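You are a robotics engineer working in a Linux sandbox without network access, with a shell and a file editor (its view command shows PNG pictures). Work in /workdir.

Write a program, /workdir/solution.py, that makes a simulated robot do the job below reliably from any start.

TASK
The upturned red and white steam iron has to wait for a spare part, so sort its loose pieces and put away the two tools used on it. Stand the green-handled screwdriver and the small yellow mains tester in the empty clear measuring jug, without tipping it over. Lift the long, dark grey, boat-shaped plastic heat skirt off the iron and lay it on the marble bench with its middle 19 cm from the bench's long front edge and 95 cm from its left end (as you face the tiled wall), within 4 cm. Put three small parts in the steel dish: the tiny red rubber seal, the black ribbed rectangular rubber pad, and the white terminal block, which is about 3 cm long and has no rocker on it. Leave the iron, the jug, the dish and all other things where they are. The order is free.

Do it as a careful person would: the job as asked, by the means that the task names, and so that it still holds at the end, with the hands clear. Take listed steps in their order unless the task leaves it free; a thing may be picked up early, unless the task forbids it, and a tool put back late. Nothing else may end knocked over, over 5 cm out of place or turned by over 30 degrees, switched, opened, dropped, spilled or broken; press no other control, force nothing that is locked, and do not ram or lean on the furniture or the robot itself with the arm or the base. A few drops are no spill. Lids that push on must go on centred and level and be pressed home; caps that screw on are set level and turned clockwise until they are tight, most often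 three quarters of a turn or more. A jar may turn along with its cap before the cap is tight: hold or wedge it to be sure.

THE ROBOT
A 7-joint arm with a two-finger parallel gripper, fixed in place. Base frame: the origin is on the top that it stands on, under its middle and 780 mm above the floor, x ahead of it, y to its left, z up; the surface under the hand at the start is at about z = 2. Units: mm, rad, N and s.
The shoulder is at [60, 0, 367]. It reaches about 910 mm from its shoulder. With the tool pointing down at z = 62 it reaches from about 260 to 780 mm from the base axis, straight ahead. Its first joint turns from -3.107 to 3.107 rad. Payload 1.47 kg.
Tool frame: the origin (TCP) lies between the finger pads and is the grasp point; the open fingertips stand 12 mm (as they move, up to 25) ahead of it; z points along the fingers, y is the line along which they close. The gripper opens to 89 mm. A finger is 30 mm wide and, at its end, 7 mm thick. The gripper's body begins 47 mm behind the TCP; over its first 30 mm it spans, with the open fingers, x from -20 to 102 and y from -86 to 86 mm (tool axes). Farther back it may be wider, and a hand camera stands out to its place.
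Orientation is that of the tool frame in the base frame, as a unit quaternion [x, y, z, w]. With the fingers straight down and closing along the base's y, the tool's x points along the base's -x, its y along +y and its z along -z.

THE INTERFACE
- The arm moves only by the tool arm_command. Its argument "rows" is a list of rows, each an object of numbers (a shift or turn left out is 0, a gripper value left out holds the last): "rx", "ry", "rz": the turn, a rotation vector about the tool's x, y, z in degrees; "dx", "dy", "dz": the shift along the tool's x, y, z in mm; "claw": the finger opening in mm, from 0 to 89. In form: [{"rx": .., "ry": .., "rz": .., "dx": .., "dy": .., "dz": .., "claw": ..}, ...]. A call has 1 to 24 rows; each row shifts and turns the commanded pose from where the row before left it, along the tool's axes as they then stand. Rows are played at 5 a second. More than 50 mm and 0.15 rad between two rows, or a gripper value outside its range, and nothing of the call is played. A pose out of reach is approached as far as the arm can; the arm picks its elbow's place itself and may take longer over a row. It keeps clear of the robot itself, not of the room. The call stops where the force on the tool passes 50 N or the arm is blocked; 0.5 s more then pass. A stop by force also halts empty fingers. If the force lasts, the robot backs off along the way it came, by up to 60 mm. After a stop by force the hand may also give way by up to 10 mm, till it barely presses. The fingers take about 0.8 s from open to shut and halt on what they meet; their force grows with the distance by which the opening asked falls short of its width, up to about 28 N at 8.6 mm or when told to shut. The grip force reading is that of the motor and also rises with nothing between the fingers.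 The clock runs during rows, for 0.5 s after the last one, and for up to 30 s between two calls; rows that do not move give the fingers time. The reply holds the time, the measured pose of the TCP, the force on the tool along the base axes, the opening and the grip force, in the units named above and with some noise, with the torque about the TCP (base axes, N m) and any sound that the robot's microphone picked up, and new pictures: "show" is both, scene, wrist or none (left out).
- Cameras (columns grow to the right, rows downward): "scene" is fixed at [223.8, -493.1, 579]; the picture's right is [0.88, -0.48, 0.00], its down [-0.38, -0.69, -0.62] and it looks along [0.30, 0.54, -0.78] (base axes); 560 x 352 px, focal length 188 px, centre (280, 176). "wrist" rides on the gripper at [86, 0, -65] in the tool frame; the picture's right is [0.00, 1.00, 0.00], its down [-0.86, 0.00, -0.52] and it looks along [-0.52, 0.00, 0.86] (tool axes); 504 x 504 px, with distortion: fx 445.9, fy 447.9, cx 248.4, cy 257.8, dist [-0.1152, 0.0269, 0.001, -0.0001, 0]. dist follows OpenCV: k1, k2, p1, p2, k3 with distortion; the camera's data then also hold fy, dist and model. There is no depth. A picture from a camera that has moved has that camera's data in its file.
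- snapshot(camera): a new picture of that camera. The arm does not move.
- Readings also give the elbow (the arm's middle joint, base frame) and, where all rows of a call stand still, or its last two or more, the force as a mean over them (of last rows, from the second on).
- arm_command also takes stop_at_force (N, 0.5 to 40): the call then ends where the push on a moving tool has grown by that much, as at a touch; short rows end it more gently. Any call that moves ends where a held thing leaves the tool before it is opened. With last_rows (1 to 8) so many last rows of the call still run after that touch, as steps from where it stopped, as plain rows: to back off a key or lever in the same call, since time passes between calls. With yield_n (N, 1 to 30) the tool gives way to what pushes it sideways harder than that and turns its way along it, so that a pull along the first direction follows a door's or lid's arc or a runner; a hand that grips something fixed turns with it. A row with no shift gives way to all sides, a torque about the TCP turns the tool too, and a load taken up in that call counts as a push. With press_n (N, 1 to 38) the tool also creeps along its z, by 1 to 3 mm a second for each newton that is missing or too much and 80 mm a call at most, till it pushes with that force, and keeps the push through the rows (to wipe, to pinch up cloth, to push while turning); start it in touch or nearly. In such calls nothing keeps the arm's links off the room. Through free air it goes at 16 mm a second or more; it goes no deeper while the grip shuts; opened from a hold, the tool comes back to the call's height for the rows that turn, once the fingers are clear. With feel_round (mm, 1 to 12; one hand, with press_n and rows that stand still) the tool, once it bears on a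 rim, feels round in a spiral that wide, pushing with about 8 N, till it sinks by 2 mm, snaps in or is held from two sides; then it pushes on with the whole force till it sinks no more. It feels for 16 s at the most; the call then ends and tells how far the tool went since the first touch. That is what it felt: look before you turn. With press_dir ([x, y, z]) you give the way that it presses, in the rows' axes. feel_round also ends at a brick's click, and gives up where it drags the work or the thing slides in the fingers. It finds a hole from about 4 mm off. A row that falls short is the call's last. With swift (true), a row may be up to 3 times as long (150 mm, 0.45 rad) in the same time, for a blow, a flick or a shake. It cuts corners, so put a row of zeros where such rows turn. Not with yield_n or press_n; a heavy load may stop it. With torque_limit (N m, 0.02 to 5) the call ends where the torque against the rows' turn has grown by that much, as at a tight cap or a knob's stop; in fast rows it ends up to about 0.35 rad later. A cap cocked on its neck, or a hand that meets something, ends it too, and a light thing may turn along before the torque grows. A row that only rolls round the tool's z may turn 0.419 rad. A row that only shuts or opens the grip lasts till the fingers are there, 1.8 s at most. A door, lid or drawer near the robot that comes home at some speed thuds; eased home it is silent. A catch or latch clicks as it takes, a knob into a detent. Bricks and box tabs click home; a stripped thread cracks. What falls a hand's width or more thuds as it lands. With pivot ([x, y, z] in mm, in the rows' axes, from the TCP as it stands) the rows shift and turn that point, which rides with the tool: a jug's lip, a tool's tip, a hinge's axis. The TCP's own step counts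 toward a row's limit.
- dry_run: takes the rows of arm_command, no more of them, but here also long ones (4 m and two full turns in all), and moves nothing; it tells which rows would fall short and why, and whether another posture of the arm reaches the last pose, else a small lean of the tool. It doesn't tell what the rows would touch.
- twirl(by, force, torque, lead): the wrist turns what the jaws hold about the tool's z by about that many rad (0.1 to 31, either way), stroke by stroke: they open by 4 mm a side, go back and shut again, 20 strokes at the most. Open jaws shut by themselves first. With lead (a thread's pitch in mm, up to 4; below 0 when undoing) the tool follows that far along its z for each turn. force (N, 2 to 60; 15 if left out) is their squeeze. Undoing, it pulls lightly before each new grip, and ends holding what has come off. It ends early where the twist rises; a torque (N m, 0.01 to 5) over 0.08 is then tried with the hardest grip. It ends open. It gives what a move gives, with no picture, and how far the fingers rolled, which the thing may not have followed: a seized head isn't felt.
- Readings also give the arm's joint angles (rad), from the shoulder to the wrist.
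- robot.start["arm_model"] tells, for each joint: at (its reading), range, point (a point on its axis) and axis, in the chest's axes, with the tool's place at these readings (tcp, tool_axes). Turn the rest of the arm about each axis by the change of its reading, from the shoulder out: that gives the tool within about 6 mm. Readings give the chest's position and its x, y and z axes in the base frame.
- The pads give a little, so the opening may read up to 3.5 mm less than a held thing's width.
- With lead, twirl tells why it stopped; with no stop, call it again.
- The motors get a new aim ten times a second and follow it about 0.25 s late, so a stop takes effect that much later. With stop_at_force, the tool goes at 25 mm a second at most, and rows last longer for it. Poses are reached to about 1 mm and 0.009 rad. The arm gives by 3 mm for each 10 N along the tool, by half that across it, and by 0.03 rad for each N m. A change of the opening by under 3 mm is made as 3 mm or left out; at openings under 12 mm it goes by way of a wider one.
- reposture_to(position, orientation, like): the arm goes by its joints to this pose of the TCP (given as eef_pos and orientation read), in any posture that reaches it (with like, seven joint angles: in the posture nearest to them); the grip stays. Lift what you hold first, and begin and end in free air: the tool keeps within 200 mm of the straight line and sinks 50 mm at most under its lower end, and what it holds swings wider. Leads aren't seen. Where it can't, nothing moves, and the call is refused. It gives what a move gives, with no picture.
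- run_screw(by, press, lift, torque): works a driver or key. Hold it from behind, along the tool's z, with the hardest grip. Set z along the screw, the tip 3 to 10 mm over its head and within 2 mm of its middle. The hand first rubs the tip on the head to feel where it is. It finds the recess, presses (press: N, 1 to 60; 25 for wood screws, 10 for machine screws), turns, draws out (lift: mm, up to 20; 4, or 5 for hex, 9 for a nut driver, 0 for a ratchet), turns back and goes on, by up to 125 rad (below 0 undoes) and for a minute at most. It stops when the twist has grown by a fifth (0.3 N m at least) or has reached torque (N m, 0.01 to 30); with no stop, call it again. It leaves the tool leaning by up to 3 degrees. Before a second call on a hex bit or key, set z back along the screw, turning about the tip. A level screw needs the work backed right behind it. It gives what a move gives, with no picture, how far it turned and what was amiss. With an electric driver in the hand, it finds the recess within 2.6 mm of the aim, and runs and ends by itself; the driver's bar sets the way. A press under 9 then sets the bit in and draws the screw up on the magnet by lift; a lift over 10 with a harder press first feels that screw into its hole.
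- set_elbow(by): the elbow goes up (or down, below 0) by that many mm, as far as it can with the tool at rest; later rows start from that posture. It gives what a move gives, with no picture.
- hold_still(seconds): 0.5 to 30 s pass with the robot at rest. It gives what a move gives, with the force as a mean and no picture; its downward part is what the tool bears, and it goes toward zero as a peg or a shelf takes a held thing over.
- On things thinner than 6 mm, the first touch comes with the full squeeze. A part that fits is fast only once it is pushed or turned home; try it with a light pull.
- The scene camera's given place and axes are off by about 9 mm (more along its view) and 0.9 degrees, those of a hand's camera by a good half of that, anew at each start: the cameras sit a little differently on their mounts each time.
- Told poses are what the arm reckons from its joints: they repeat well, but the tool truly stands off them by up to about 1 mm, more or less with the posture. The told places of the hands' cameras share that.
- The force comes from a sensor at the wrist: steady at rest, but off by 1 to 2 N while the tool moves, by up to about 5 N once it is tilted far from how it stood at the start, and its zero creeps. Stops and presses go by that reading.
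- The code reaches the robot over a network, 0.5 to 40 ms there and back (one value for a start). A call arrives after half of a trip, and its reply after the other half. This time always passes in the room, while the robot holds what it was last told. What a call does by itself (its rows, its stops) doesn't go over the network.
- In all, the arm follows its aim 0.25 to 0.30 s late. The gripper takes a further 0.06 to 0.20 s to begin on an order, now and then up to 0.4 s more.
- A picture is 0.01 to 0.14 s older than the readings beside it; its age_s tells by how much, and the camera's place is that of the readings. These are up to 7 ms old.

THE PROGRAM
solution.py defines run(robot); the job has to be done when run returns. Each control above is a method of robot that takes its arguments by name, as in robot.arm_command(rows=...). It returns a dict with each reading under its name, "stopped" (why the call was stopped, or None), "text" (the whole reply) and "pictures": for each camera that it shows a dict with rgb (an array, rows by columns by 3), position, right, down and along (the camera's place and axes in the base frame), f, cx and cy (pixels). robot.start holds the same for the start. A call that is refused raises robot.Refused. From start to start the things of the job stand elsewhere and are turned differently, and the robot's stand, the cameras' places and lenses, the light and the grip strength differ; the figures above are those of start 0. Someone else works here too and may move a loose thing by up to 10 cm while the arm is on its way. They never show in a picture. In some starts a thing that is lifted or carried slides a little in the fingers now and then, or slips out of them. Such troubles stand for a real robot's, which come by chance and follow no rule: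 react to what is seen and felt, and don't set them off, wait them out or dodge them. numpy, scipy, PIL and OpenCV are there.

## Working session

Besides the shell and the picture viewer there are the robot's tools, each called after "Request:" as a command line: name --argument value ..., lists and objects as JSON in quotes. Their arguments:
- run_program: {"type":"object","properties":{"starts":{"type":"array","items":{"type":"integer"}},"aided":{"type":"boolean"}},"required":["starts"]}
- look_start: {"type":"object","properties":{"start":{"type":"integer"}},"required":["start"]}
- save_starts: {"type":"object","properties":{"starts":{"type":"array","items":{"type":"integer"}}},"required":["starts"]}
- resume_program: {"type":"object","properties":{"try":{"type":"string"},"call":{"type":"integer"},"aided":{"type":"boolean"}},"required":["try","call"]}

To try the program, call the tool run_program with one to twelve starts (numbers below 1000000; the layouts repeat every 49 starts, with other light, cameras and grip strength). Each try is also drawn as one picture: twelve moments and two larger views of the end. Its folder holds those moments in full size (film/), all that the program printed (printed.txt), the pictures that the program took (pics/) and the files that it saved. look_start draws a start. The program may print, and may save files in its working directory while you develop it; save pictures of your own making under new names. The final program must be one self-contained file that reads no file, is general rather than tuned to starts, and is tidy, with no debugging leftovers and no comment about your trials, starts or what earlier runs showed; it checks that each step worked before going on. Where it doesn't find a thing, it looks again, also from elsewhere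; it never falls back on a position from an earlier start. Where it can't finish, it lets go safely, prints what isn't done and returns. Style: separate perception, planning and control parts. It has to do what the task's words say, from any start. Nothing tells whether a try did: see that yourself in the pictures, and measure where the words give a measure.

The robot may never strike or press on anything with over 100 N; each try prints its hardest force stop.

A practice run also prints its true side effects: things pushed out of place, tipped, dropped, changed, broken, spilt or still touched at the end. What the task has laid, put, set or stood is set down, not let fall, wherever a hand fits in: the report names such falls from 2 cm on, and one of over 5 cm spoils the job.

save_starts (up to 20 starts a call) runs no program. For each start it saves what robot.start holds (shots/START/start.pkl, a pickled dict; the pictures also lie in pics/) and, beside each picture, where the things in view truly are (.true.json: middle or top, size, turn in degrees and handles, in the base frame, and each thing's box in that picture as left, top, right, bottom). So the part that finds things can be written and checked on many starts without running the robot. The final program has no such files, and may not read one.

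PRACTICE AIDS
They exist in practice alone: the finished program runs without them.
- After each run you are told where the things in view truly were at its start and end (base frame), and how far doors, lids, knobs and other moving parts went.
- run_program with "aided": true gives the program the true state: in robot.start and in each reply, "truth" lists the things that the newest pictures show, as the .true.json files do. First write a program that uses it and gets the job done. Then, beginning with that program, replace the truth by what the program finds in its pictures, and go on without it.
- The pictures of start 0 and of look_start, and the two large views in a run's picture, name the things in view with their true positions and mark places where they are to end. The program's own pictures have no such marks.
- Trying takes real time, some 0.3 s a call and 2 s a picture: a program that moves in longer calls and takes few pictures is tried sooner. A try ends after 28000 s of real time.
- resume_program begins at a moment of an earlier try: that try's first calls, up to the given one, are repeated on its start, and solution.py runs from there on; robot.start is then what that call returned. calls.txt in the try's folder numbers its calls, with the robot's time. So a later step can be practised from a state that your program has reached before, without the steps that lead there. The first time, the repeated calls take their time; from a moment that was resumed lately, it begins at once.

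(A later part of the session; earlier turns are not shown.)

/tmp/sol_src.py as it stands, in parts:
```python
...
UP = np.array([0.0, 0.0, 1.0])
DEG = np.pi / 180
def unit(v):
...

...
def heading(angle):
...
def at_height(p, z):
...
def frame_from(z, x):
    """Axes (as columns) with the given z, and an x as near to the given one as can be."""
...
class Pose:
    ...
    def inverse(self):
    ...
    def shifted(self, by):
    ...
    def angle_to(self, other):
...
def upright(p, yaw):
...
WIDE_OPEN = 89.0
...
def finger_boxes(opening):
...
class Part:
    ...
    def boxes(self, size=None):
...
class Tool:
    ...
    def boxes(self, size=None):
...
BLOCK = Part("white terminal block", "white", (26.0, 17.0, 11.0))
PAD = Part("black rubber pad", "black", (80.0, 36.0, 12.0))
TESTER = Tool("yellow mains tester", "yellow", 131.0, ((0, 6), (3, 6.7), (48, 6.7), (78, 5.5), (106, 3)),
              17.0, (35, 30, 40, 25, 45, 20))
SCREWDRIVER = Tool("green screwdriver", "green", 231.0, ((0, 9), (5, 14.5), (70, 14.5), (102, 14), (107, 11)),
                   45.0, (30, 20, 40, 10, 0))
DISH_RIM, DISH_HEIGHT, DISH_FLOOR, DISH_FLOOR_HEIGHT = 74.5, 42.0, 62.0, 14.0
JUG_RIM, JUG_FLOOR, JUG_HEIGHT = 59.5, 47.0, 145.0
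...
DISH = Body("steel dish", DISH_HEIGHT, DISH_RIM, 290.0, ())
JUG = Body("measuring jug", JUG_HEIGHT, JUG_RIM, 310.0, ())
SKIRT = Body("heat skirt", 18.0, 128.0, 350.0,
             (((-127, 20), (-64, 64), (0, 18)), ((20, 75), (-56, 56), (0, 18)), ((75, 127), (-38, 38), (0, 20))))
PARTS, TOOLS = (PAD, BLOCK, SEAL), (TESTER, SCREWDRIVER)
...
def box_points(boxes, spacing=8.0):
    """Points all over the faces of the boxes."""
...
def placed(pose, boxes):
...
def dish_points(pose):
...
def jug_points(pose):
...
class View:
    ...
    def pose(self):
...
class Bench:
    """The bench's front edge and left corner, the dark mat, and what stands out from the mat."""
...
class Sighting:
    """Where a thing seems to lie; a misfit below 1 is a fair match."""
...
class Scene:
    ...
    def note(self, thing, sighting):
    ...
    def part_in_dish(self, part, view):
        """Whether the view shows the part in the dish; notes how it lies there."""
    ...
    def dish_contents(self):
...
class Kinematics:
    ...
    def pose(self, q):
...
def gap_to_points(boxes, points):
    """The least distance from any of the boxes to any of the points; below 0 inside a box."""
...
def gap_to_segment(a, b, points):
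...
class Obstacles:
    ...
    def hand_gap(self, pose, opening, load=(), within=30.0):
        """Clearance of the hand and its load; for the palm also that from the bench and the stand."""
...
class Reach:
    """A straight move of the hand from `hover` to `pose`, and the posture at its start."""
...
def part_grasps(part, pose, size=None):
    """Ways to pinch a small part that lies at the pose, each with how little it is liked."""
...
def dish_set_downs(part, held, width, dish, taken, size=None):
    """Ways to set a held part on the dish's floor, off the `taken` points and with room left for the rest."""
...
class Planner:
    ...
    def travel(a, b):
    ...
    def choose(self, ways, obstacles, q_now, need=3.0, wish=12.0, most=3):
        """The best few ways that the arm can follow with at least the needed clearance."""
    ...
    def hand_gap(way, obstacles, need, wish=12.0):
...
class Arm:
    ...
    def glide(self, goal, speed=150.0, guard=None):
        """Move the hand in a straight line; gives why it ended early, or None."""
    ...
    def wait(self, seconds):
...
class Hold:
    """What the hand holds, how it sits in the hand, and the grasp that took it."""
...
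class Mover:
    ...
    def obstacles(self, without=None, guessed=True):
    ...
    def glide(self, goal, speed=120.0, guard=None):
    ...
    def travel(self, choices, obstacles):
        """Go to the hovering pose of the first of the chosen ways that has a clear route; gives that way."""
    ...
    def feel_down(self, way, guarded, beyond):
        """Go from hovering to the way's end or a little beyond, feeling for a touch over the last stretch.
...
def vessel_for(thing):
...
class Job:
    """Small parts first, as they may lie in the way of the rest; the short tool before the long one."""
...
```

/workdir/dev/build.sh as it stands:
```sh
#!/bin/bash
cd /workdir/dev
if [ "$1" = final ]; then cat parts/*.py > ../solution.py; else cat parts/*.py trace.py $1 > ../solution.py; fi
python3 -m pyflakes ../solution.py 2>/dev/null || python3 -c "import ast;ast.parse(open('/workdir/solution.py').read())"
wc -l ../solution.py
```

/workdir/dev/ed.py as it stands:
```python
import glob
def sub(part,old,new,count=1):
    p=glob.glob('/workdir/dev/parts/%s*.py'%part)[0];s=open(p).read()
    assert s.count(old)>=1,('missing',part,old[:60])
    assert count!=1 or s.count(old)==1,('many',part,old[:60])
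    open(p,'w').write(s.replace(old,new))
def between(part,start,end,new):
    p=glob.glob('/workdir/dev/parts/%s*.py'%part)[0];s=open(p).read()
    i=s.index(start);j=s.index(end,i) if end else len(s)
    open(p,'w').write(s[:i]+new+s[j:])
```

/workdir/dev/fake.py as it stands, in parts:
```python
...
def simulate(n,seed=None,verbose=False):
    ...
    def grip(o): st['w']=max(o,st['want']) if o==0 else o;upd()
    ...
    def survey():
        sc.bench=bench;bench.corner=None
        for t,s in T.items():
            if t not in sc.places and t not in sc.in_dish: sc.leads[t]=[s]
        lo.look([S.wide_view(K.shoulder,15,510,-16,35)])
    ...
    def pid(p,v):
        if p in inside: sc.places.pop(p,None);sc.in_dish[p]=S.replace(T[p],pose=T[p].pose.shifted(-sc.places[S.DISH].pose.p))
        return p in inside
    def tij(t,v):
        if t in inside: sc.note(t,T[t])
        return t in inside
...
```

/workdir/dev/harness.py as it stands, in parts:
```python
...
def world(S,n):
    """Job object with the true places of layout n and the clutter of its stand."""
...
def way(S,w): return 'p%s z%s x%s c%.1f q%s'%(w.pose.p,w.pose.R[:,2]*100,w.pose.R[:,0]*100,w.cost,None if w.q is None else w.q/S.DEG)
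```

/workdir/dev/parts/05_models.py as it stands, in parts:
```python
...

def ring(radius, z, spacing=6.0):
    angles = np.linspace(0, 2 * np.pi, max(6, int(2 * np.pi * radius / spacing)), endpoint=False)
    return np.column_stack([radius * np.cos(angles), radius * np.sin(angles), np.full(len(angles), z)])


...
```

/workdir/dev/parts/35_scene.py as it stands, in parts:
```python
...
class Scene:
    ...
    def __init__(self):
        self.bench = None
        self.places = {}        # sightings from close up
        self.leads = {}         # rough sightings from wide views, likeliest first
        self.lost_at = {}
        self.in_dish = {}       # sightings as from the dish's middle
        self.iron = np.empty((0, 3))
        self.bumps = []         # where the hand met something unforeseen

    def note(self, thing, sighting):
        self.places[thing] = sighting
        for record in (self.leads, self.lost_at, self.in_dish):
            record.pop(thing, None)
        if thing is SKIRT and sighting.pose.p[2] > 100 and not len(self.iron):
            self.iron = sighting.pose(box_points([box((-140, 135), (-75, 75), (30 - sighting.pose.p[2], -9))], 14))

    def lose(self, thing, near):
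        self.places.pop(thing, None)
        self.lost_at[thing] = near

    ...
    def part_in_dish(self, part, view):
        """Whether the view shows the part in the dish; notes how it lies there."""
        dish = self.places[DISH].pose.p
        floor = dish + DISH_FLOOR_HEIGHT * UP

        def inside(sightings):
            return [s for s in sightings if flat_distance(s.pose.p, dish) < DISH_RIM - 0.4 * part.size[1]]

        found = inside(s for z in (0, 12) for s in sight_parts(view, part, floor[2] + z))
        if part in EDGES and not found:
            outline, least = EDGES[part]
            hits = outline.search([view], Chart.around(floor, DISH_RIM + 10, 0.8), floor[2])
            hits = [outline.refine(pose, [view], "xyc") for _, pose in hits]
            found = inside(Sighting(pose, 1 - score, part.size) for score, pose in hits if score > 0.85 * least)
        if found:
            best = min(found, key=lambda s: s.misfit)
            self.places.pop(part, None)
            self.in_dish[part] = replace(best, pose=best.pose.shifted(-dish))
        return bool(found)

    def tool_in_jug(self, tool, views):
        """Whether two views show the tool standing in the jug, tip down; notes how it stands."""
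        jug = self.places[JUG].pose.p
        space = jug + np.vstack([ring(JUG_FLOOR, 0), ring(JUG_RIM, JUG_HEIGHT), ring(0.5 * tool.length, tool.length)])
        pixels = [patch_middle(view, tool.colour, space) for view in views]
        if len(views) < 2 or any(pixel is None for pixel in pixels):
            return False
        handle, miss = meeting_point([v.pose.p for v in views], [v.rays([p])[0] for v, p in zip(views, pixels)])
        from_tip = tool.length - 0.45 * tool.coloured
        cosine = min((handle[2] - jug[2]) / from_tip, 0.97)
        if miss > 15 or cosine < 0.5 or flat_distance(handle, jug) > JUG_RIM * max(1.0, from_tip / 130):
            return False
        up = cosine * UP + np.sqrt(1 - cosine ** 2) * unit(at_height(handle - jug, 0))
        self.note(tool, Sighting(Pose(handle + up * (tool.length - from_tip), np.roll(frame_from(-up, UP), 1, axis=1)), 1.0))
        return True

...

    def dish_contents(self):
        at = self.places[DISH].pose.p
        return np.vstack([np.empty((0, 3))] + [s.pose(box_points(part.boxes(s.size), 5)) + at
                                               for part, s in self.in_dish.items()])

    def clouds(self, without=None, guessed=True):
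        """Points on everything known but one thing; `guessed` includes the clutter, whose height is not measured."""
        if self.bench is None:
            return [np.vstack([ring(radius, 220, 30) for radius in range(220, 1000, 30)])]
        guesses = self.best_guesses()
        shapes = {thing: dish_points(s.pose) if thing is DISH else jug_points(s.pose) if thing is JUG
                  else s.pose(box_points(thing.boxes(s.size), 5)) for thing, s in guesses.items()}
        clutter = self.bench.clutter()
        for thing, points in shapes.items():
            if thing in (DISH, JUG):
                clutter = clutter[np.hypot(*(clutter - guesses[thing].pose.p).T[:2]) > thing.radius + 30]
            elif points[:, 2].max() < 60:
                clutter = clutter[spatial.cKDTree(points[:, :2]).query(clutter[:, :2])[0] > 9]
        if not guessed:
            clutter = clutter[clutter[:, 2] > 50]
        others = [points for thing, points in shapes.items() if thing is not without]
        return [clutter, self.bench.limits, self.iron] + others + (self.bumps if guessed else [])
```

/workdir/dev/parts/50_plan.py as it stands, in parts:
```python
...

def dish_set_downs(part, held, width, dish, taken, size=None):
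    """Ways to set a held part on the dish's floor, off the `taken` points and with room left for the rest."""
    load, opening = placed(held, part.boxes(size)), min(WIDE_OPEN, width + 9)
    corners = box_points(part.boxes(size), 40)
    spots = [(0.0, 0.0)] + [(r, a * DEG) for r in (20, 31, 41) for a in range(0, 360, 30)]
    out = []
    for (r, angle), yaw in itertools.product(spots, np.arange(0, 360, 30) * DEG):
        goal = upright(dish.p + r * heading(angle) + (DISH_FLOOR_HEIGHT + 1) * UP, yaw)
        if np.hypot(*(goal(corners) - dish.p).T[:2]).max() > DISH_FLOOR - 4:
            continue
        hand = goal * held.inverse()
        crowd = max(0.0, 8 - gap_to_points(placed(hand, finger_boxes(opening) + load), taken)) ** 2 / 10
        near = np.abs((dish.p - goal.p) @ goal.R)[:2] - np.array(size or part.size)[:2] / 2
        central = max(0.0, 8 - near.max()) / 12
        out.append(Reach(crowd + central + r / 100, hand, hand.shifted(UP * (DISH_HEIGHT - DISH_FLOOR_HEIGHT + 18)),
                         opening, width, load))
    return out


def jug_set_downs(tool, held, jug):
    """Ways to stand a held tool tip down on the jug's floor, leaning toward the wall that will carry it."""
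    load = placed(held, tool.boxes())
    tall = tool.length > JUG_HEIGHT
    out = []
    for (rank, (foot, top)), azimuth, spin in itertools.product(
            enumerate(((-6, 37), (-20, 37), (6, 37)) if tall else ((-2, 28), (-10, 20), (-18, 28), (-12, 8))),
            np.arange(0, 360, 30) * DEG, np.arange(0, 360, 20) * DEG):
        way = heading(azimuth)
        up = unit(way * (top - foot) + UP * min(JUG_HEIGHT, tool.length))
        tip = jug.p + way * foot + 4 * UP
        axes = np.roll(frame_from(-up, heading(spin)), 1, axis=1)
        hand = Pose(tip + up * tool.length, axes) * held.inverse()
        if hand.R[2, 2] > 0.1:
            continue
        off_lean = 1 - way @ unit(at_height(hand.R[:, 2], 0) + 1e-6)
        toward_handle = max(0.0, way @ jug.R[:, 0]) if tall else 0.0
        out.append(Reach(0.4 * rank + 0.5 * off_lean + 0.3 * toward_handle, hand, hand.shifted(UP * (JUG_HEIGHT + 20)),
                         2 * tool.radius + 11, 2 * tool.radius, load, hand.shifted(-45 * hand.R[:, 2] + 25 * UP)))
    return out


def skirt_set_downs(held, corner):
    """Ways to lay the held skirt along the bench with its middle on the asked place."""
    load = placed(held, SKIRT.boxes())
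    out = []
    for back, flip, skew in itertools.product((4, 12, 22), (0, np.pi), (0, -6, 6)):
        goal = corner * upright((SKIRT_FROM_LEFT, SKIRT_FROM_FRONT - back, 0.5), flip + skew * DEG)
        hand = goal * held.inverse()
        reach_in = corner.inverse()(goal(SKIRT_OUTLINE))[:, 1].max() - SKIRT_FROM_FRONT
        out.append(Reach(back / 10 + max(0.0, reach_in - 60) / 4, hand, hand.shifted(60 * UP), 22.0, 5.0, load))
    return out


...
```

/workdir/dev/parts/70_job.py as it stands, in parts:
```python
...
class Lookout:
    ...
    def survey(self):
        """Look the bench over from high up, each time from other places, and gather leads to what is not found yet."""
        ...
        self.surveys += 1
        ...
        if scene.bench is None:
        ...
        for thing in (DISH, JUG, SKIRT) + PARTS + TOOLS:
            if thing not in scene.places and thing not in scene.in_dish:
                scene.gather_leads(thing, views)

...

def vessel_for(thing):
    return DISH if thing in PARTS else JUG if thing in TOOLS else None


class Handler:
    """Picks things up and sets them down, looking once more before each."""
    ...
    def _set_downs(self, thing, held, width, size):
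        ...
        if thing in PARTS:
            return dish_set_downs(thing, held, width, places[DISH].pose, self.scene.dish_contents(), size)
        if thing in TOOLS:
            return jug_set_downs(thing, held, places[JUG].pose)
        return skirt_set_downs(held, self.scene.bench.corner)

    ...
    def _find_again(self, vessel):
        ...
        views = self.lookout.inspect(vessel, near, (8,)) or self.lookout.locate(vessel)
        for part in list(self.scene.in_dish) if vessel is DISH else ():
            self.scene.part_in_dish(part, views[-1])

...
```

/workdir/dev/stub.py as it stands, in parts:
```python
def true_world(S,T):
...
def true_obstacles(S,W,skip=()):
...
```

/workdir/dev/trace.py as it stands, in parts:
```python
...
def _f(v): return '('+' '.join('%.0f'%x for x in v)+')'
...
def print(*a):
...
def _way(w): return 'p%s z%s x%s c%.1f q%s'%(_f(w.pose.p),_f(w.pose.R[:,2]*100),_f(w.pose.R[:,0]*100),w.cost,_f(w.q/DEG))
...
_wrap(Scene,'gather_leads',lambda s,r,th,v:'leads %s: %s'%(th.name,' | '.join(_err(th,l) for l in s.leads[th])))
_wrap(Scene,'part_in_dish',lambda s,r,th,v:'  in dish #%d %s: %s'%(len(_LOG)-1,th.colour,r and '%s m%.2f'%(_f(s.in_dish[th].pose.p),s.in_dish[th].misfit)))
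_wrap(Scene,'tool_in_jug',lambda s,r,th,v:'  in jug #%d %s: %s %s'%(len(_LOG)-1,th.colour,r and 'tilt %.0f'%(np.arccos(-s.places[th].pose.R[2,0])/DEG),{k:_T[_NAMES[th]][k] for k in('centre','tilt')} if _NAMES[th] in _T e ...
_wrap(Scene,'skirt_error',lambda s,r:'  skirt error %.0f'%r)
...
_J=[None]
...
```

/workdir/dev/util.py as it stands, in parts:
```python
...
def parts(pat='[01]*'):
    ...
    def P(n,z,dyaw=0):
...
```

```bash
cd /workdir/dev; cat > t15.py <<'EOF'
from harness import *
S=parts('[0-7]*')
j,k=world(S,0);sc=j.scene;P=j.mover.planner;K=P.kinematics;q0=np.array([0,.3,0,1.7,0,.9,0])
th=S.SEAL;pl=sc.places[th]
sc.in_dish[S.PAD]=S.Sighting(S.upright([20,-5,14],np.pi/2),0,S.PAD.size);sc.in_dish[S.BLOCK]=S.Sighting(S.upright([-31,0,14],0),0,S.BLOCK.size)
ob=j.mover.obstacles(th)
g=P.choose(S.part_grasps(th,pl.pose),ob,q0)[0];print(way(S,g))
tk=sc.dish_contents();print(tk.min(0),tk.max(0))
sd=sorted(S.dish_set_downs(th,g.pose.inverse()*pl.pose,g.width,sc.places[S.DISH].pose,tk),key=lambda w:w.cost)
for w in sd[:60:6]: print(way(S,w),P.hand_gap(w,ob,0),S.gap_to_points(S.placed(w.pose,S.finger_boxes(w.opening)+w.load),tk))
for w in P.choose(sd,ob,g.q): print(way(S,w),P.hand_gap(w,ob,0))
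print(sd[0].load)
EOF
python3 t15.py
```

```text
p[768.  62.  29.] z[ 14.  -1. -99.] x[99. -9. 14.] c1.2 q[ 5. 56.  0. 72. -2. 45. 12.]
[516. -65.  16.] [598.  15.  28.]
p[537. -56.  44.] z[ 13.   4. -99.] x[96. 26. 14.] c2.3 qNone -0.4875203420628065 3.6568877483029554
p[542. -56.  44.] z[-13.   4. -99.] x[-96.  26.  14.] c5.3 qNone 2.308351134281691 1.0153345923137032
p[539.  13.  44.] z[  4.  13. -99.] x[26. 96. 14.] c5.8 qNone 2.2514320489441166 0.6263568201525126
p[542.   8.  44.] z[ 13.  -4. -99.] x[ 96. -26.  14.] c7.0 qNone 8.642533894083265 -0.20434223246067518
p[558.  23.  44.] z[ 10. -10. -99.] x[ 70. -70.  14.] c7.6 qNone -0.4875203420627674 -0.5038475772933682
p[547. -46.  44.] z[-13.  -4. -99.] x[-96. -26.  14.] c8.2 qNone 10.848296218417776 -0.896498218057701
p[525.  -2.  44.] z[ -4.  13. -99.] x[-26.  96.  14.] c8.9 qNone 1.2764101776975434 -1.209377386384808
p[569.   0.  44.] z[  4. -13. -99.] x[ 26. -96.  14.] c9.8 qNone 12.0 -1.8172631708922564
p[578. -48.  44.] z[-13.   4. -99.] x[-96.  26.  14.] c10.1 qNone 8.902945693858896 -1.9193906311895572
p[542. -45.  44.] z[ 10. -10. -99.] x[ 70. -70.  14.] c10.4 qNone 10.865409814222614 -2.0240843599063343
p[537.  18.  44.] z[ 10. -10. -99.] x[ 70. -70.  14.] c6.8 q[  2.  25.   1. 131. -19.  20.  65.] 3.9709862761301657
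p[537.  18.  44.] z[ 10. -10. -99.] x[ 70. -70.  14.] c7.0 q[ 33.  28. -27. 131.  17.  20.  38.] 3.9709862761301657
p[539.  18.  44.] z[  4. -13. -99.] x[ 26. -96.  14.] c7.1 q[  2.  26.   1. 127. -19.  26.  96.] 3.9709862761301515
[(Pose(p=array([-0., -0., 23.]), R=array([[-1., -0.,  0.],
       [-0.,  1.,  0.],
       [-0., -0., -1.]])), array([7., 7., 4.]))]
```

```bash
cd /workdir/dev; python3 - <<'EOF'
from ed import *
between('50','def dish_set_downs','def skirt_set_downs','''def dish_set_downs(part, held, width, dish, taken, size=None):
    """Ways to set a held part on the dish's floor, off the `taken` points and with room left for the rest."""
    load, opening = placed(held, part.boxes(size)), min(WIDE_OPEN, width + 9)
    corners, half = box_points(part.boxes(size), 40), np.array(size or part.size)[:2] / 2
    spots = dish.p + np.vstack([ring(r, DISH_FLOOR_HEIGHT + 1, 10) for r in (12, 22, 30, 38)])
    room = DISH_FLOOR + 2 - np.hypot(*(spots - dish.p).T[:2])
    if len(taken):
        room = np.minimum(room, spatial.cKDTree(taken[:, :2]).query(spots[:, :2])[0])
    out = []
    for spot, yaw in itertools.product(spots[room >= min(half[1], room.max())], np.arange(0, 360, 30) * DEG):
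        goal = upright(spot, yaw)
        if np.hypot(*(goal(corners) - dish.p).T[:2]).max() > DISH_FLOOR - 4:
            continue
        hand = goal * held.inverse()
        crowd = max(0.0, 7 - gap_to_points(placed(hand, finger_boxes(opening) + load), taken)) ** 2 / 10
        apart = np.linalg.norm(np.maximum(np.abs(goal.inverse()(spots)[:, :2]) - half, 0), axis=1)
        cramped = max(0.0, 32 - np.minimum(room, apart).max()) / 5 * (part is not PARTS[-1])
        out.append(Reach(crowd + cramped, hand, hand.shifted(UP * (DISH_HEIGHT - DISH_FLOOR_HEIGHT + 18)),
                         opening, width, load))
    return out


def jug_set_downs(tool, held, jug, taken):
    """Ways to stand a held tool tip down on the jug's floor, leaning toward the wall that will carry it."""
    load = placed(held, tool.boxes())
    tall = tool.length > JUG_HEIGHT
    stances = (((-6, 0, 37), (-20, 0, 37), (-8, 20, 37), (-8, -20, 37)) if tall else
               ((-2, 0, 28), (-10, 0, 20), (-18, 0, 28), (-12, 0, 8)))
    out = []
    for (rank, (foot, aside, top)), azimuth in itertools.product(enumerate(stances), np.arange(0, 360, 30) * DEG):
        way = heading(azimuth)
        tip = jug.p + foot * way + aside * np.cross(UP, way) + 4 * UP
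        up = unit(jug.p + top * way + (4 + min(JUG_HEIGHT, tool.length)) * UP - tip)
        crowd = max(0.0, 14 - min(gap_to_segment(tip, tip + JUG_HEIGHT * line, taken) for line in (up, UP))) / 4
        toward_handle = max(0.0, way @ jug.R[:, 0]) if tall else 0.0
        for spin in np.arange(0, 360, 20) * DEG:
            hand = Pose(tip + up * tool.length, np.roll(frame_from(-up, heading(spin)), 1, axis=1)) * held.inverse()
            off_lean = 1 - way @ unit(at_height(hand.R[:, 2], 0) + 1e-6)
            if hand.R[2, 2] < 0.1:
                out.append(Reach(0.3 * rank + crowd + 0.5 * off_lean + 0.3 * toward_handle, hand,
                                 hand.shifted(UP * (JUG_HEIGHT + 20)), 2 * tool.radius + 11, 2 * tool.radius, load,
                                 hand.shifted(-45 * hand.R[:, 2] + 25 * UP)))
    return out


''')
sub('35','''    def dish_contents(self):
        at = self.places[DISH].pose.p
        return np.vstack([np.empty((0, 3))] + [s.pose(box_points(part.boxes(s.size), 5)) + at
                                               for part, s in self.in_dish.items()])
''','''    def contents(self, vessel):
        """Points on the things that are known to be in the dish or the jug."""
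        at = self.places[vessel].pose.p
        return np.vstack([np.empty((0, 3))] + [s.pose(box_points(thing.boxes(s.size), 5)) + at
                                               for thing, s in self.stowed.items() if vessel_for(thing) is vessel])
''')
sub('35','self.in_dish = {}       # sightings as from the dish\'s middle','self.stowed = {}        # sightings in the dish or the jug, as from its middle')
sub('35','self.lost_at, self.in_dish)','self.lost_at, self.stowed)')
sub('35','''            best = min(found, key=lambda s: s.misfit)
            self.places.pop(part, None)
            self.in_dish[part] = replace(best, pose=best.pose.shifted(-dish))
''','''            self.stow(part, min(found, key=lambda s: s.misfit))
''')
sub('35','''        self.note(tool, Sighting(Pose(handle''','''        self.stow(tool, Sighting(Pose(handle''')
sub('35','''    def lose(self, thing, near):''','''    def stow(self, thing, sighting):
        self.lose(thing, sighting.pose(thing.middle))
        self.stowed[thing] = replace(sighting, pose=sighting.pose.shifted(-self.places[vessel_for(thing)].pose.p))

    def lose(self, thing, near):''')
sub('35','''        others = [points for thing, points in shapes.items() if thing is not without]
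''','''        others = [points for thing, points in shapes.items() if thing is not without]
        if JUG in self.places:
            jutting = self.contents(JUG)
            others.append(jutting[jutting[:, 2] > JUG_HEIGHT])
''')
sub('70','''def vessel_for(thing):
    return DISH if thing in PARTS else JUG if thing in TOOLS else None


''','')
sub('05','''def ring(radius''','''def vessel_for(thing):
    return DISH if thing in PARTS else JUG if thing in TOOLS else None


def ring(radius''')
sub('70','thing not in scene.in_dish','thing not in scene.stowed')
sub('70','self.scene.dish_contents(), size)','self.scene.contents(DISH), size)')
sub('70','places[JUG].pose)','places[JUG].pose, self.scene.contents(JUG))')
sub('70','''        for part in list(self.scene.in_dish) if vessel is DISH else ():
            self.scene.part_in_dish(part, views[-1])''','''        for part in set(self.scene.stowed) & set(PARTS) if vessel is DISH else ():
            self.scene.part_in_dish(part, views[-1])''')
import re
for f in ('trace.py','fake.py'):
    s=open(f).read().replace('s.in_dish[','s.stowed[').replace('s.places[th].pose.R[2,0]','s.stowed[th].pose.R[2,0]').replace('not in sc.in_dish','not in sc.stowed')
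    s=s.replace("sc.places.pop(p,None);sc.in_dish[p]=S.replace(T[p],pose=T[p].pose.shifted(-sc.places[S.DISH].pose.p))","sc.stow(p,T[p])").replace("if t in inside: sc.note(t,T[t])","if t in inside: sc.stow(t,T[t])")
    open(f,'w').write(s)
EOF
cat >> stub.py <<'EOF'
def job_from_truth(robot,n):
    import json
    T={}
    for c in ('scene','wrist'):
        for t in json.load(open(f'/workdir/shots/{n}/pics/000_{c}.true.json'))['things']: T.setdefault(t['name'],t)
    W=true_world(None,T);j=_J[0]=Job(robot);_R[0]=j.mover.arm;sc=j.scene
    c=W['bench'];nrm=c.R[:,1];b=Bench.__new__(Bench);edge=Pose(nrm*(c.p@nrm),c.R)
    global find_mat_start
    keep=find_mat_start;find_mat_start=lambda *a:edge.inverse()(c([630,0,0]))[0]
    sc.bench=Bench(edge,260,[]);find_mat_start=keep;sc.bench.corner=c
    sc.bumps.append(true_obstacles(None,W).points[-20000:][len(dish_points(W['dish']))+len(jug_points(W['jug'])):])
    for key,th in dict(dish=DISH,skirt=SKIRT,jug=JUG).items(): sc.note(th,Sighting(W[key],0.3))
    return j,W
EOF
cat > e7.py <<'EOF'
STANCE=(-2,0,28);SLOW=False
def run(robot):
    j,W=job_from_truth(robot,0);a=j.mover.arm;m=j.mover
    m.hold=Hold(TESTER,a.pose.inverse()*W['tester'],None,a.opening,None);m.glide(a.pose.shifted(55*UP),70)
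    ob=m.obstacles()
    ways=jug_set_downs(TESTER,m.hold.pose,W['jug'],np.empty((0,3)))
    way=m.travel(m.planner.choose([w for w in ways],ob,a.q,most=4),ob)
    def snap():
        t=[t for t in robot.snapshot(camera='scene')['truth'] if t['name']=='yellow mains tester']
        return t and (_f(np.array(t[0]['centre'])-W['jug'].p),t[0]['tilt'],t[0]['yaw'])
    P=builtins.print
    P('short',m.feel_down(way,200,6),_way(way),snap(),'tip',_f((a.pose*m.hold.pose)([131,0,0])-W['jug'].p),'top',_f((a.pose*m.hold.pose).p-W['jug'].p),a.reading['force'])
    m.hold=None;a.grip(a.opening+4);P(a.opening,snap());a.grip(way.opening);P(snap())
    for i in range(3): a.wait(1.0);P(snap())
    a.glide(way.away,60);P(snap());a.wait(20);P(snap())
EOF
./build.sh "stub.py e7.py"; awk '$2>148 && $2<153' ../runs/012_start0/calls.txt; export OMP_NUM_THREADS=1 OPENBLAS_NUM_THREADS=1; (python3 fake.py 0 1 2 16 > /tmp/fake.txt 2>&1 &)
```

```text
2164 ../solution.py
114 148.8 s arm_command
115 149.9 s arm_command
116 151.3 s arm_command
117 152.4 s reposture_to
```

Request:
resume_program --try "012_start0" --call 115 --aided true

```text
start 0: the program ran to its end; ended at 206 s after 29 calls; force stops 0; side effects: none; picture: runs/015_start0/film.png
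truly, at the start (base frame, mm): green screwdriver middle [443.0, 70.0, 17.0], turned 90.0 degrees; measuring jug middle [893.0, -75.0, 75.0], turned 0.0 degrees; yellow mains tester middle [725.0, -71.0, 9.0], turned 0.0 degrees; iron heat skirt middle [584.0, 332.0, 161.0], turned 147.0 degrees; bench front strip top [700.0, -243.0, 0.0], turned 0.0 degrees; red steam seal middle [771.0, 62.0, 6.0], turned 160.0 degrees; steel parts dish middle [560.0, -20.0, 23.0], turned 0.0 degrees; black ribbed rubber pad middle [789.0, -223.0, 6.0], turned -11.0 degrees; terminal block middle [741.0, 99.0, 8.0], turned 70.0 degrees; small screw middle [504.0, 194.0, 29.0], turned -150.0 degrees; bit case lid middle [450.0, 229.0, 39.0], turned to -0.0 degrees (shut 0.0, open 165.0); screwdriver bit case middle [442.0, 226.0, 30.0], turned 27.0 degrees; iron heel cover middle [593.0, 192.0, 34.0], turned -22.0 degrees
truly, at the end (base frame, mm): green screwdriver middle [443.0, 70.0, 17.0], turned 90.0 degrees; measuring jug middle [893.0, -75.0, 75.0], turned 0.0 degrees; yellow mains tester middle [881.0, -75.0, 52.0], turned -130.0 degrees; iron heat skirt middle [584.0, 332.0, 161.0], turned 147.0 degrees; bench front strip top [700.0, -243.0, 0.0], turned 0.0 degrees; steel parts dish middle [560.0, -20.0, 23.0], turned 0.0 degrees; black ribbed rubber pad middle [583.0, -22.0, 22.0], turned 89.0 degrees; terminal block middle [527.0, -21.0, 22.0], turned 0.0 degrees; black rag middle [975.0, 126.0, 19.0], its own corners [[810.0, 112.0, 5.0], [1125.0, 36.0, 5.0], [1124.0, 156.0, 5.0], [832.0, 229.0, 29.0]], 56% lying open; iron soleplate middle [685.0, 163.0, 35.0], turned -123.0 degrees; pliers handle middle [914.0, 272.0, 32.0], turned to 0.0 degrees (shut 0.0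, open 32.0); white fan capacitor middle [1004.0, 259.0, 38.0], turned 54.0 degrees; red pliers middle [926.0, 287.0, 33.0], turned 128.0 degrees; iron heel cover middle [593.0, 192.0, 34.0], turned -22.0 degrees; long red screwdriver middle [789.0, 233.0, 36.0], turned 3.0 degrees; fan canopy middle [1001.0, 327.0, 61.0], turned -72.0 degrees
truly, parts that move: bit case lid turns from 0 (shut) to 165 (open) degrees: -0 at the start, -0 to -0 on the way, -0 at the end; top right small parts cabinet drawer slides from 0 (shut) to 125 (open) mm: 0 at the start, 0 to 0 on the way, 0 at the end; large fibre router back antenna turns from 18 (shut) to 95 (open) degrees: 17.7 at the start, 17.7 to 17.7 on the way, 17.7 at the end; bottom right small parts cabinet drawer slides from 0 (shut) to 125 (open) mm: 0 at the start, 0 to 0 on the way, 0 at the end; large fibre router front antenna turns from 4 (shut) to 95 (open) degrees: 4.4 at the start, 4.4 to 4.4 on the way, 4.4 at the end; round modem antenna turns from 85 (shut) to 95 (open) degrees: 85.1 at the start, 85.1 to 85.1 on the way, 85.1 at the end; pliers handle turns from 0 (shut) to 32 (open) degrees: 0 at the start, 0 to 0 on the way, 0 at the end
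short 1.1490602043757008 p(880 -73 126) z(50 -13 -86) x(-85 11 -51) c4.2 q(-10 62 17 42 -25 48 -166) ('(6 -1 67)', 162, -99.0) tip (-18 2 5) top (26 1 129) [-0.4, -0.2, 0.4]
16.8 ('(2 0 50)', 133, -130.0)
('(2 0 50)', 133, -130.0)
('(2 0 50)', 133, -130.0)
('(2 0 50)', 133, -130.0)
('(2 0 50)', 133, -130.0)
('(2 0 50)', 133, -130.0)
('(2 0 50)', 133, -130.0)
```

```bash
cat /tmp/fake.txt
```

```text
 0 A  1.7 0.8 | 4.5 1.7 | 2.3 1.6 | 5.8 4.1 | 7.3 4.1 | 1.4 0.9 | moves 82 cpu 26  
 1 B  1.5 0.8 | 3.2 1.9 | 4.3 2.0 | 3.3 0.8 | 4.1 2.7 | 2.7 2.2 | moves 90 cpu 32  
 2 C  1.0 0.6 | 2.0 1.5 | 1.5 0.5 | 3.8 1.6 | 7.5 3.7 | 2.2 1.7 | moves 88 cpu 23  
16 D  1.4 0.8 | 3.6 2.6 | 2.4 2.0 | 3.3 1.6 | 6.0 3.7 | 3.7 2.2 | moves 88 cpu 27  
```

```bash
cd /workdir/dev; python3 - <<'EOF'
from ed import *
sub('50','''    stances = (((-6, 0, 37), (-20, 0, 37), (-8, 20, 37), (-8, -20, 37)) if tall else
               ((-2, 0, 28), (-10, 0, 20), (-18, 0, 28), (-12, 0, 8)))
''','')
sub('50','enumerate(stances)','enumerate(STANCES[tool])')
sub('50','def jug_set_downs','''# How a tool may stand in the jug: its tip's place along and across the way it leans, and how far out its top is.
STANCES = {SCREWDRIVER: ((-6, 0, 37), (-20, 0, 37), (-8, 20, 37), (-8, -20, 37)),
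           TESTER: ((-2, 0, 28), (-10, 0, 20), (-18, 0, 28), (-12, 0, 8))}


def jug_set_downs''')
EOF
cat > e7.py <<'EOF'
def run(robot):
    j,W=job_from_truth(robot,0);a=j.mover.arm;m=j.mover
    m.hold=Hold(TESTER,a.pose.inverse()*W['tester'],None,a.opening,None);m.glide(a.pose.shifted(55*UP),70)
    ob=m.obstacles();P=builtins.print
    def snap():
        t=[t for t in robot.snapshot(camera='scene')['truth'] if t['name']=='yellow mains tester']
        return t and (_f(np.array(t[0]['centre'])-W['jug'].p),t[0]['tilt'],t[0]['yaw'])
    first=True
    for st in ((20,0,49),(10,0,48),(0,0,47)):
        STANCES[TESTER]=(st,)
        ways=jug_set_downs(TESTER,m.hold.pose,W['jug'],np.empty((0,3)))
        ch=m.planner.choose(ways,ob,a.q,need=-3,wish=4,most=4)
        if not ch: P(st,'no plan');continue
        if first: way=m.travel(ch,ob);first=False
        else: way=min(ch,key=lambda w:w.pose.angle_to(a.pose));a.glide(way.pose.shifted(10*UP),40);way=replace(way,hover=a.pose)
        P(st,'gap %.1f short %.1f'%(m.planner.hand_gap(way,ob,-9),m.feel_down(way,200,6)),_way(way),snap(),'tip',_f((a.pose*m.hold.pose)([131,0,0])-W['jug'].p),'top',_f((a.pose*m.hold.pose).p-W['jug'].p),a.reading['force'])
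        a.grip(a.opening+4);P(a.opening,snap());a.grip(way.opening);P(snap());a.wait(10.0);s=snap();P(s)
        if s[1]<150: break
        a.grip(0);P('regrip',a.opening);a.glide(a.pose.shifted(10*UP),30)
EOF
./build.sh "stub.py e7.py"
```

```text
2171 ../solution.py
```

Request:
resume_program --try "012_start0" --call 115 --aided true

```text
start 0: the program ran to its end; ended at 228 s after 49 calls; force stops 0; side effects: none; picture: runs/016_start0/film.png
truly, at the start (base frame, mm): green screwdriver middle [443.0, 70.0, 17.0], turned 90.0 degrees; measuring jug middle [893.0, -75.0, 75.0], turned 0.0 degrees; yellow mains tester middle [725.0, -71.0, 9.0], turned 0.0 degrees; iron heat skirt middle [584.0, 332.0, 161.0], turned 147.0 degrees; bench front strip top [700.0, -243.0, 0.0], turned 0.0 degrees; red steam seal middle [771.0, 62.0, 6.0], turned 160.0 degrees; steel parts dish middle [560.0, -20.0, 23.0], turned 0.0 degrees; black ribbed rubber pad middle [789.0, -223.0, 6.0], turned -11.0 degrees; terminal block middle [741.0, 99.0, 8.0], turned 70.0 degrees; small screw middle [504.0, 194.0, 29.0], turned -150.0 degrees; bit case lid middle [450.0, 229.0, 39.0], turned to -0.0 degrees (shut 0.0, open 165.0); screwdriver bit case middle [442.0, 226.0, 30.0], turned 27.0 degrees; iron heel cover middle [593.0, 192.0, 34.0], turned -22.0 degrees
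truly, at the end (base frame, mm): green screwdriver middle [443.0, 70.0, 17.0], turned 90.0 degrees; measuring jug middle [897.0, -77.0, 75.0], turned 3.0 degrees; yellow mains tester middle [909.0, -70.0, 69.0], turned -102.0 degrees; iron heat skirt middle [584.0, 332.0, 161.0], turned 147.0 degrees; bench front strip top [700.0, -243.0, 0.0], turned 0.0 degrees; steel parts dish middle [560.0, -20.0, 23.0], turned 0.0 degrees; black ribbed rubber pad middle [583.0, -22.0, 22.0], turned 89.0 degrees; terminal block middle [527.0, -21.0, 22.0], turned 0.0 degrees; black rag middle [975.0, 126.0, 19.0], its own corners [[810.0, 112.0, 5.0], [1125.0, 36.0, 5.0], [1124.0, 156.0, 5.0], [832.0, 229.0, 29.0]], 56% lying open; iron heel cover middle [593.0, 192.0, 34.0], turned -22.0 degrees; fan canopy middle [1001.0, 327.0, 61.0], turned -72.0 degrees; fan motor shaft middle [1194.0, 239.0, 133.0], turned to -0.0 degrees (shut 0.0, open 360.0)
truly, parts that move: bit case lid turns from 0 (shut) to 165 (open) degrees: -0 at the start, -0 to -0 on the way, -0 at the end; fan motor shaft turns from 0 (shut) to 360 (open) degrees: -0 at the start, -0 to -0 on the way, -0 at the end; pliers handle turns from 0 (shut) to 32 (open) degrees: 0 at the start, 0 to 0 on the way, 0 at the end
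(20, 0, 49) gap 0.8 short -0.9 p(904 -73 128) z(60 -13 -79) x(-78 11 -61) c4.7 q(-8 64 10 41 -20 39 -166) ('(36 -2 69)', 168, -99.0) tip (20 -0 3) top (48 -0 131) [-0.6, -0.3, 0.7]
16.8 ('(37 -2 69)', 168, -98.0)
('(39 -2 69)', 168, -98.0)
('(39 -1 69)', 168, -98.0)
regrip 12.8
(10, 0, 48) gap 0.5 short 0.2 p(896 -95 127) z(57 -4 -82) x(-79 22 -57) c4.4 q(-15 65 22 39 -23 43 -166) ('(29 -18 68)', 165, -101.0) tip (8 -6 4) top (40 -24 130) [-0.2, -0.6, 0.6]
16.8 ('(30 -17 68)', 164, -101.0)
('(30 -19 68)', 164, -106.0)
('(31 -19 68)', 164, -118.0)
regrip 13.6
(0, 0, 47) gap -2.5 short 23.5 p(882 -52 126) z(53 18 -83) x(-66 -53 -53) c9.4 q(-5 61 -3 42 22 47 128) ('(19 1 78)', 165, -99.0) tip (-4 -4 14) top (28 9 140) [-0.2, -0.3, -0.2]
17.2 ('(30 5 67)', 162, -102.0)
('(30 5 67)', 162, -102.0)
('(30 5 67)', 162, -102.0)
regrip 0.0
```

```bash
cd /workdir/dev; python3 - <<'EOF'
from ed import *
between('50','# How a tool may stand','def jug_set_downs','''# How a tool may stand in the jug: how little that is liked, its tip's place along and across the way it leans,
# and how far out its top is. Let go close to the wall, a tool stays as steep as it was stood.
STANCES = {SCREWDRIVER: ((0, -2, 0, 39), (0.3, -20, 0, 39), (0.5, -8, 20, 38), (0.5, -8, -20, 38)),
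           TESTER: ((0, 14, 0, 45.5), (0.6, 8, 0, 44), (1.6, 12, 0, 40), (3, -2, 0, 28), (4, -12, 0, 8))}


''')
sub('50','for (rank, (foot, aside, top)), azimuth in itertools.product(enumerate(STANCES[tool]), np','for (cost, foot, aside, top), azimuth in itertools.product(STANCES[tool], np')
sub('50','''        crowd = max(0.0, 14 - min(gap_to_segment(tip, tip + JUG_HEIGHT * line, taken) for line in (up, UP))) / 4
''','''        sweeps = (JUG_HEIGHT * up, JUG_HEIGHT * UP, -JUG_FLOOR * way)
        crowd = max(0.0, 14 - min(gap_to_segment(tip, tip + sweep, taken) for sweep in sweeps)) / 4
''')
sub('50','Reach(0.3 * rank + crowd','Reach(cost + crowd')
EOF
./build.sh; export OMP_NUM_THREADS=1 OPENBLAS_NUM_THREADS=1; (python3 fake.py all > /tmp/fake.txt 2>&1 &)
cat > tr.sh <<'EOF'
#!/bin/bash
# tr.sh RUN [from to]: the trace of a run
sed -n "${2:-1},${3:-400}p" /workdir/runs/$1*/trace.txt | cut -c1-${4:-150}
EOF
chmod +x tr.sh
```

```text
2121 ../solution.py
```

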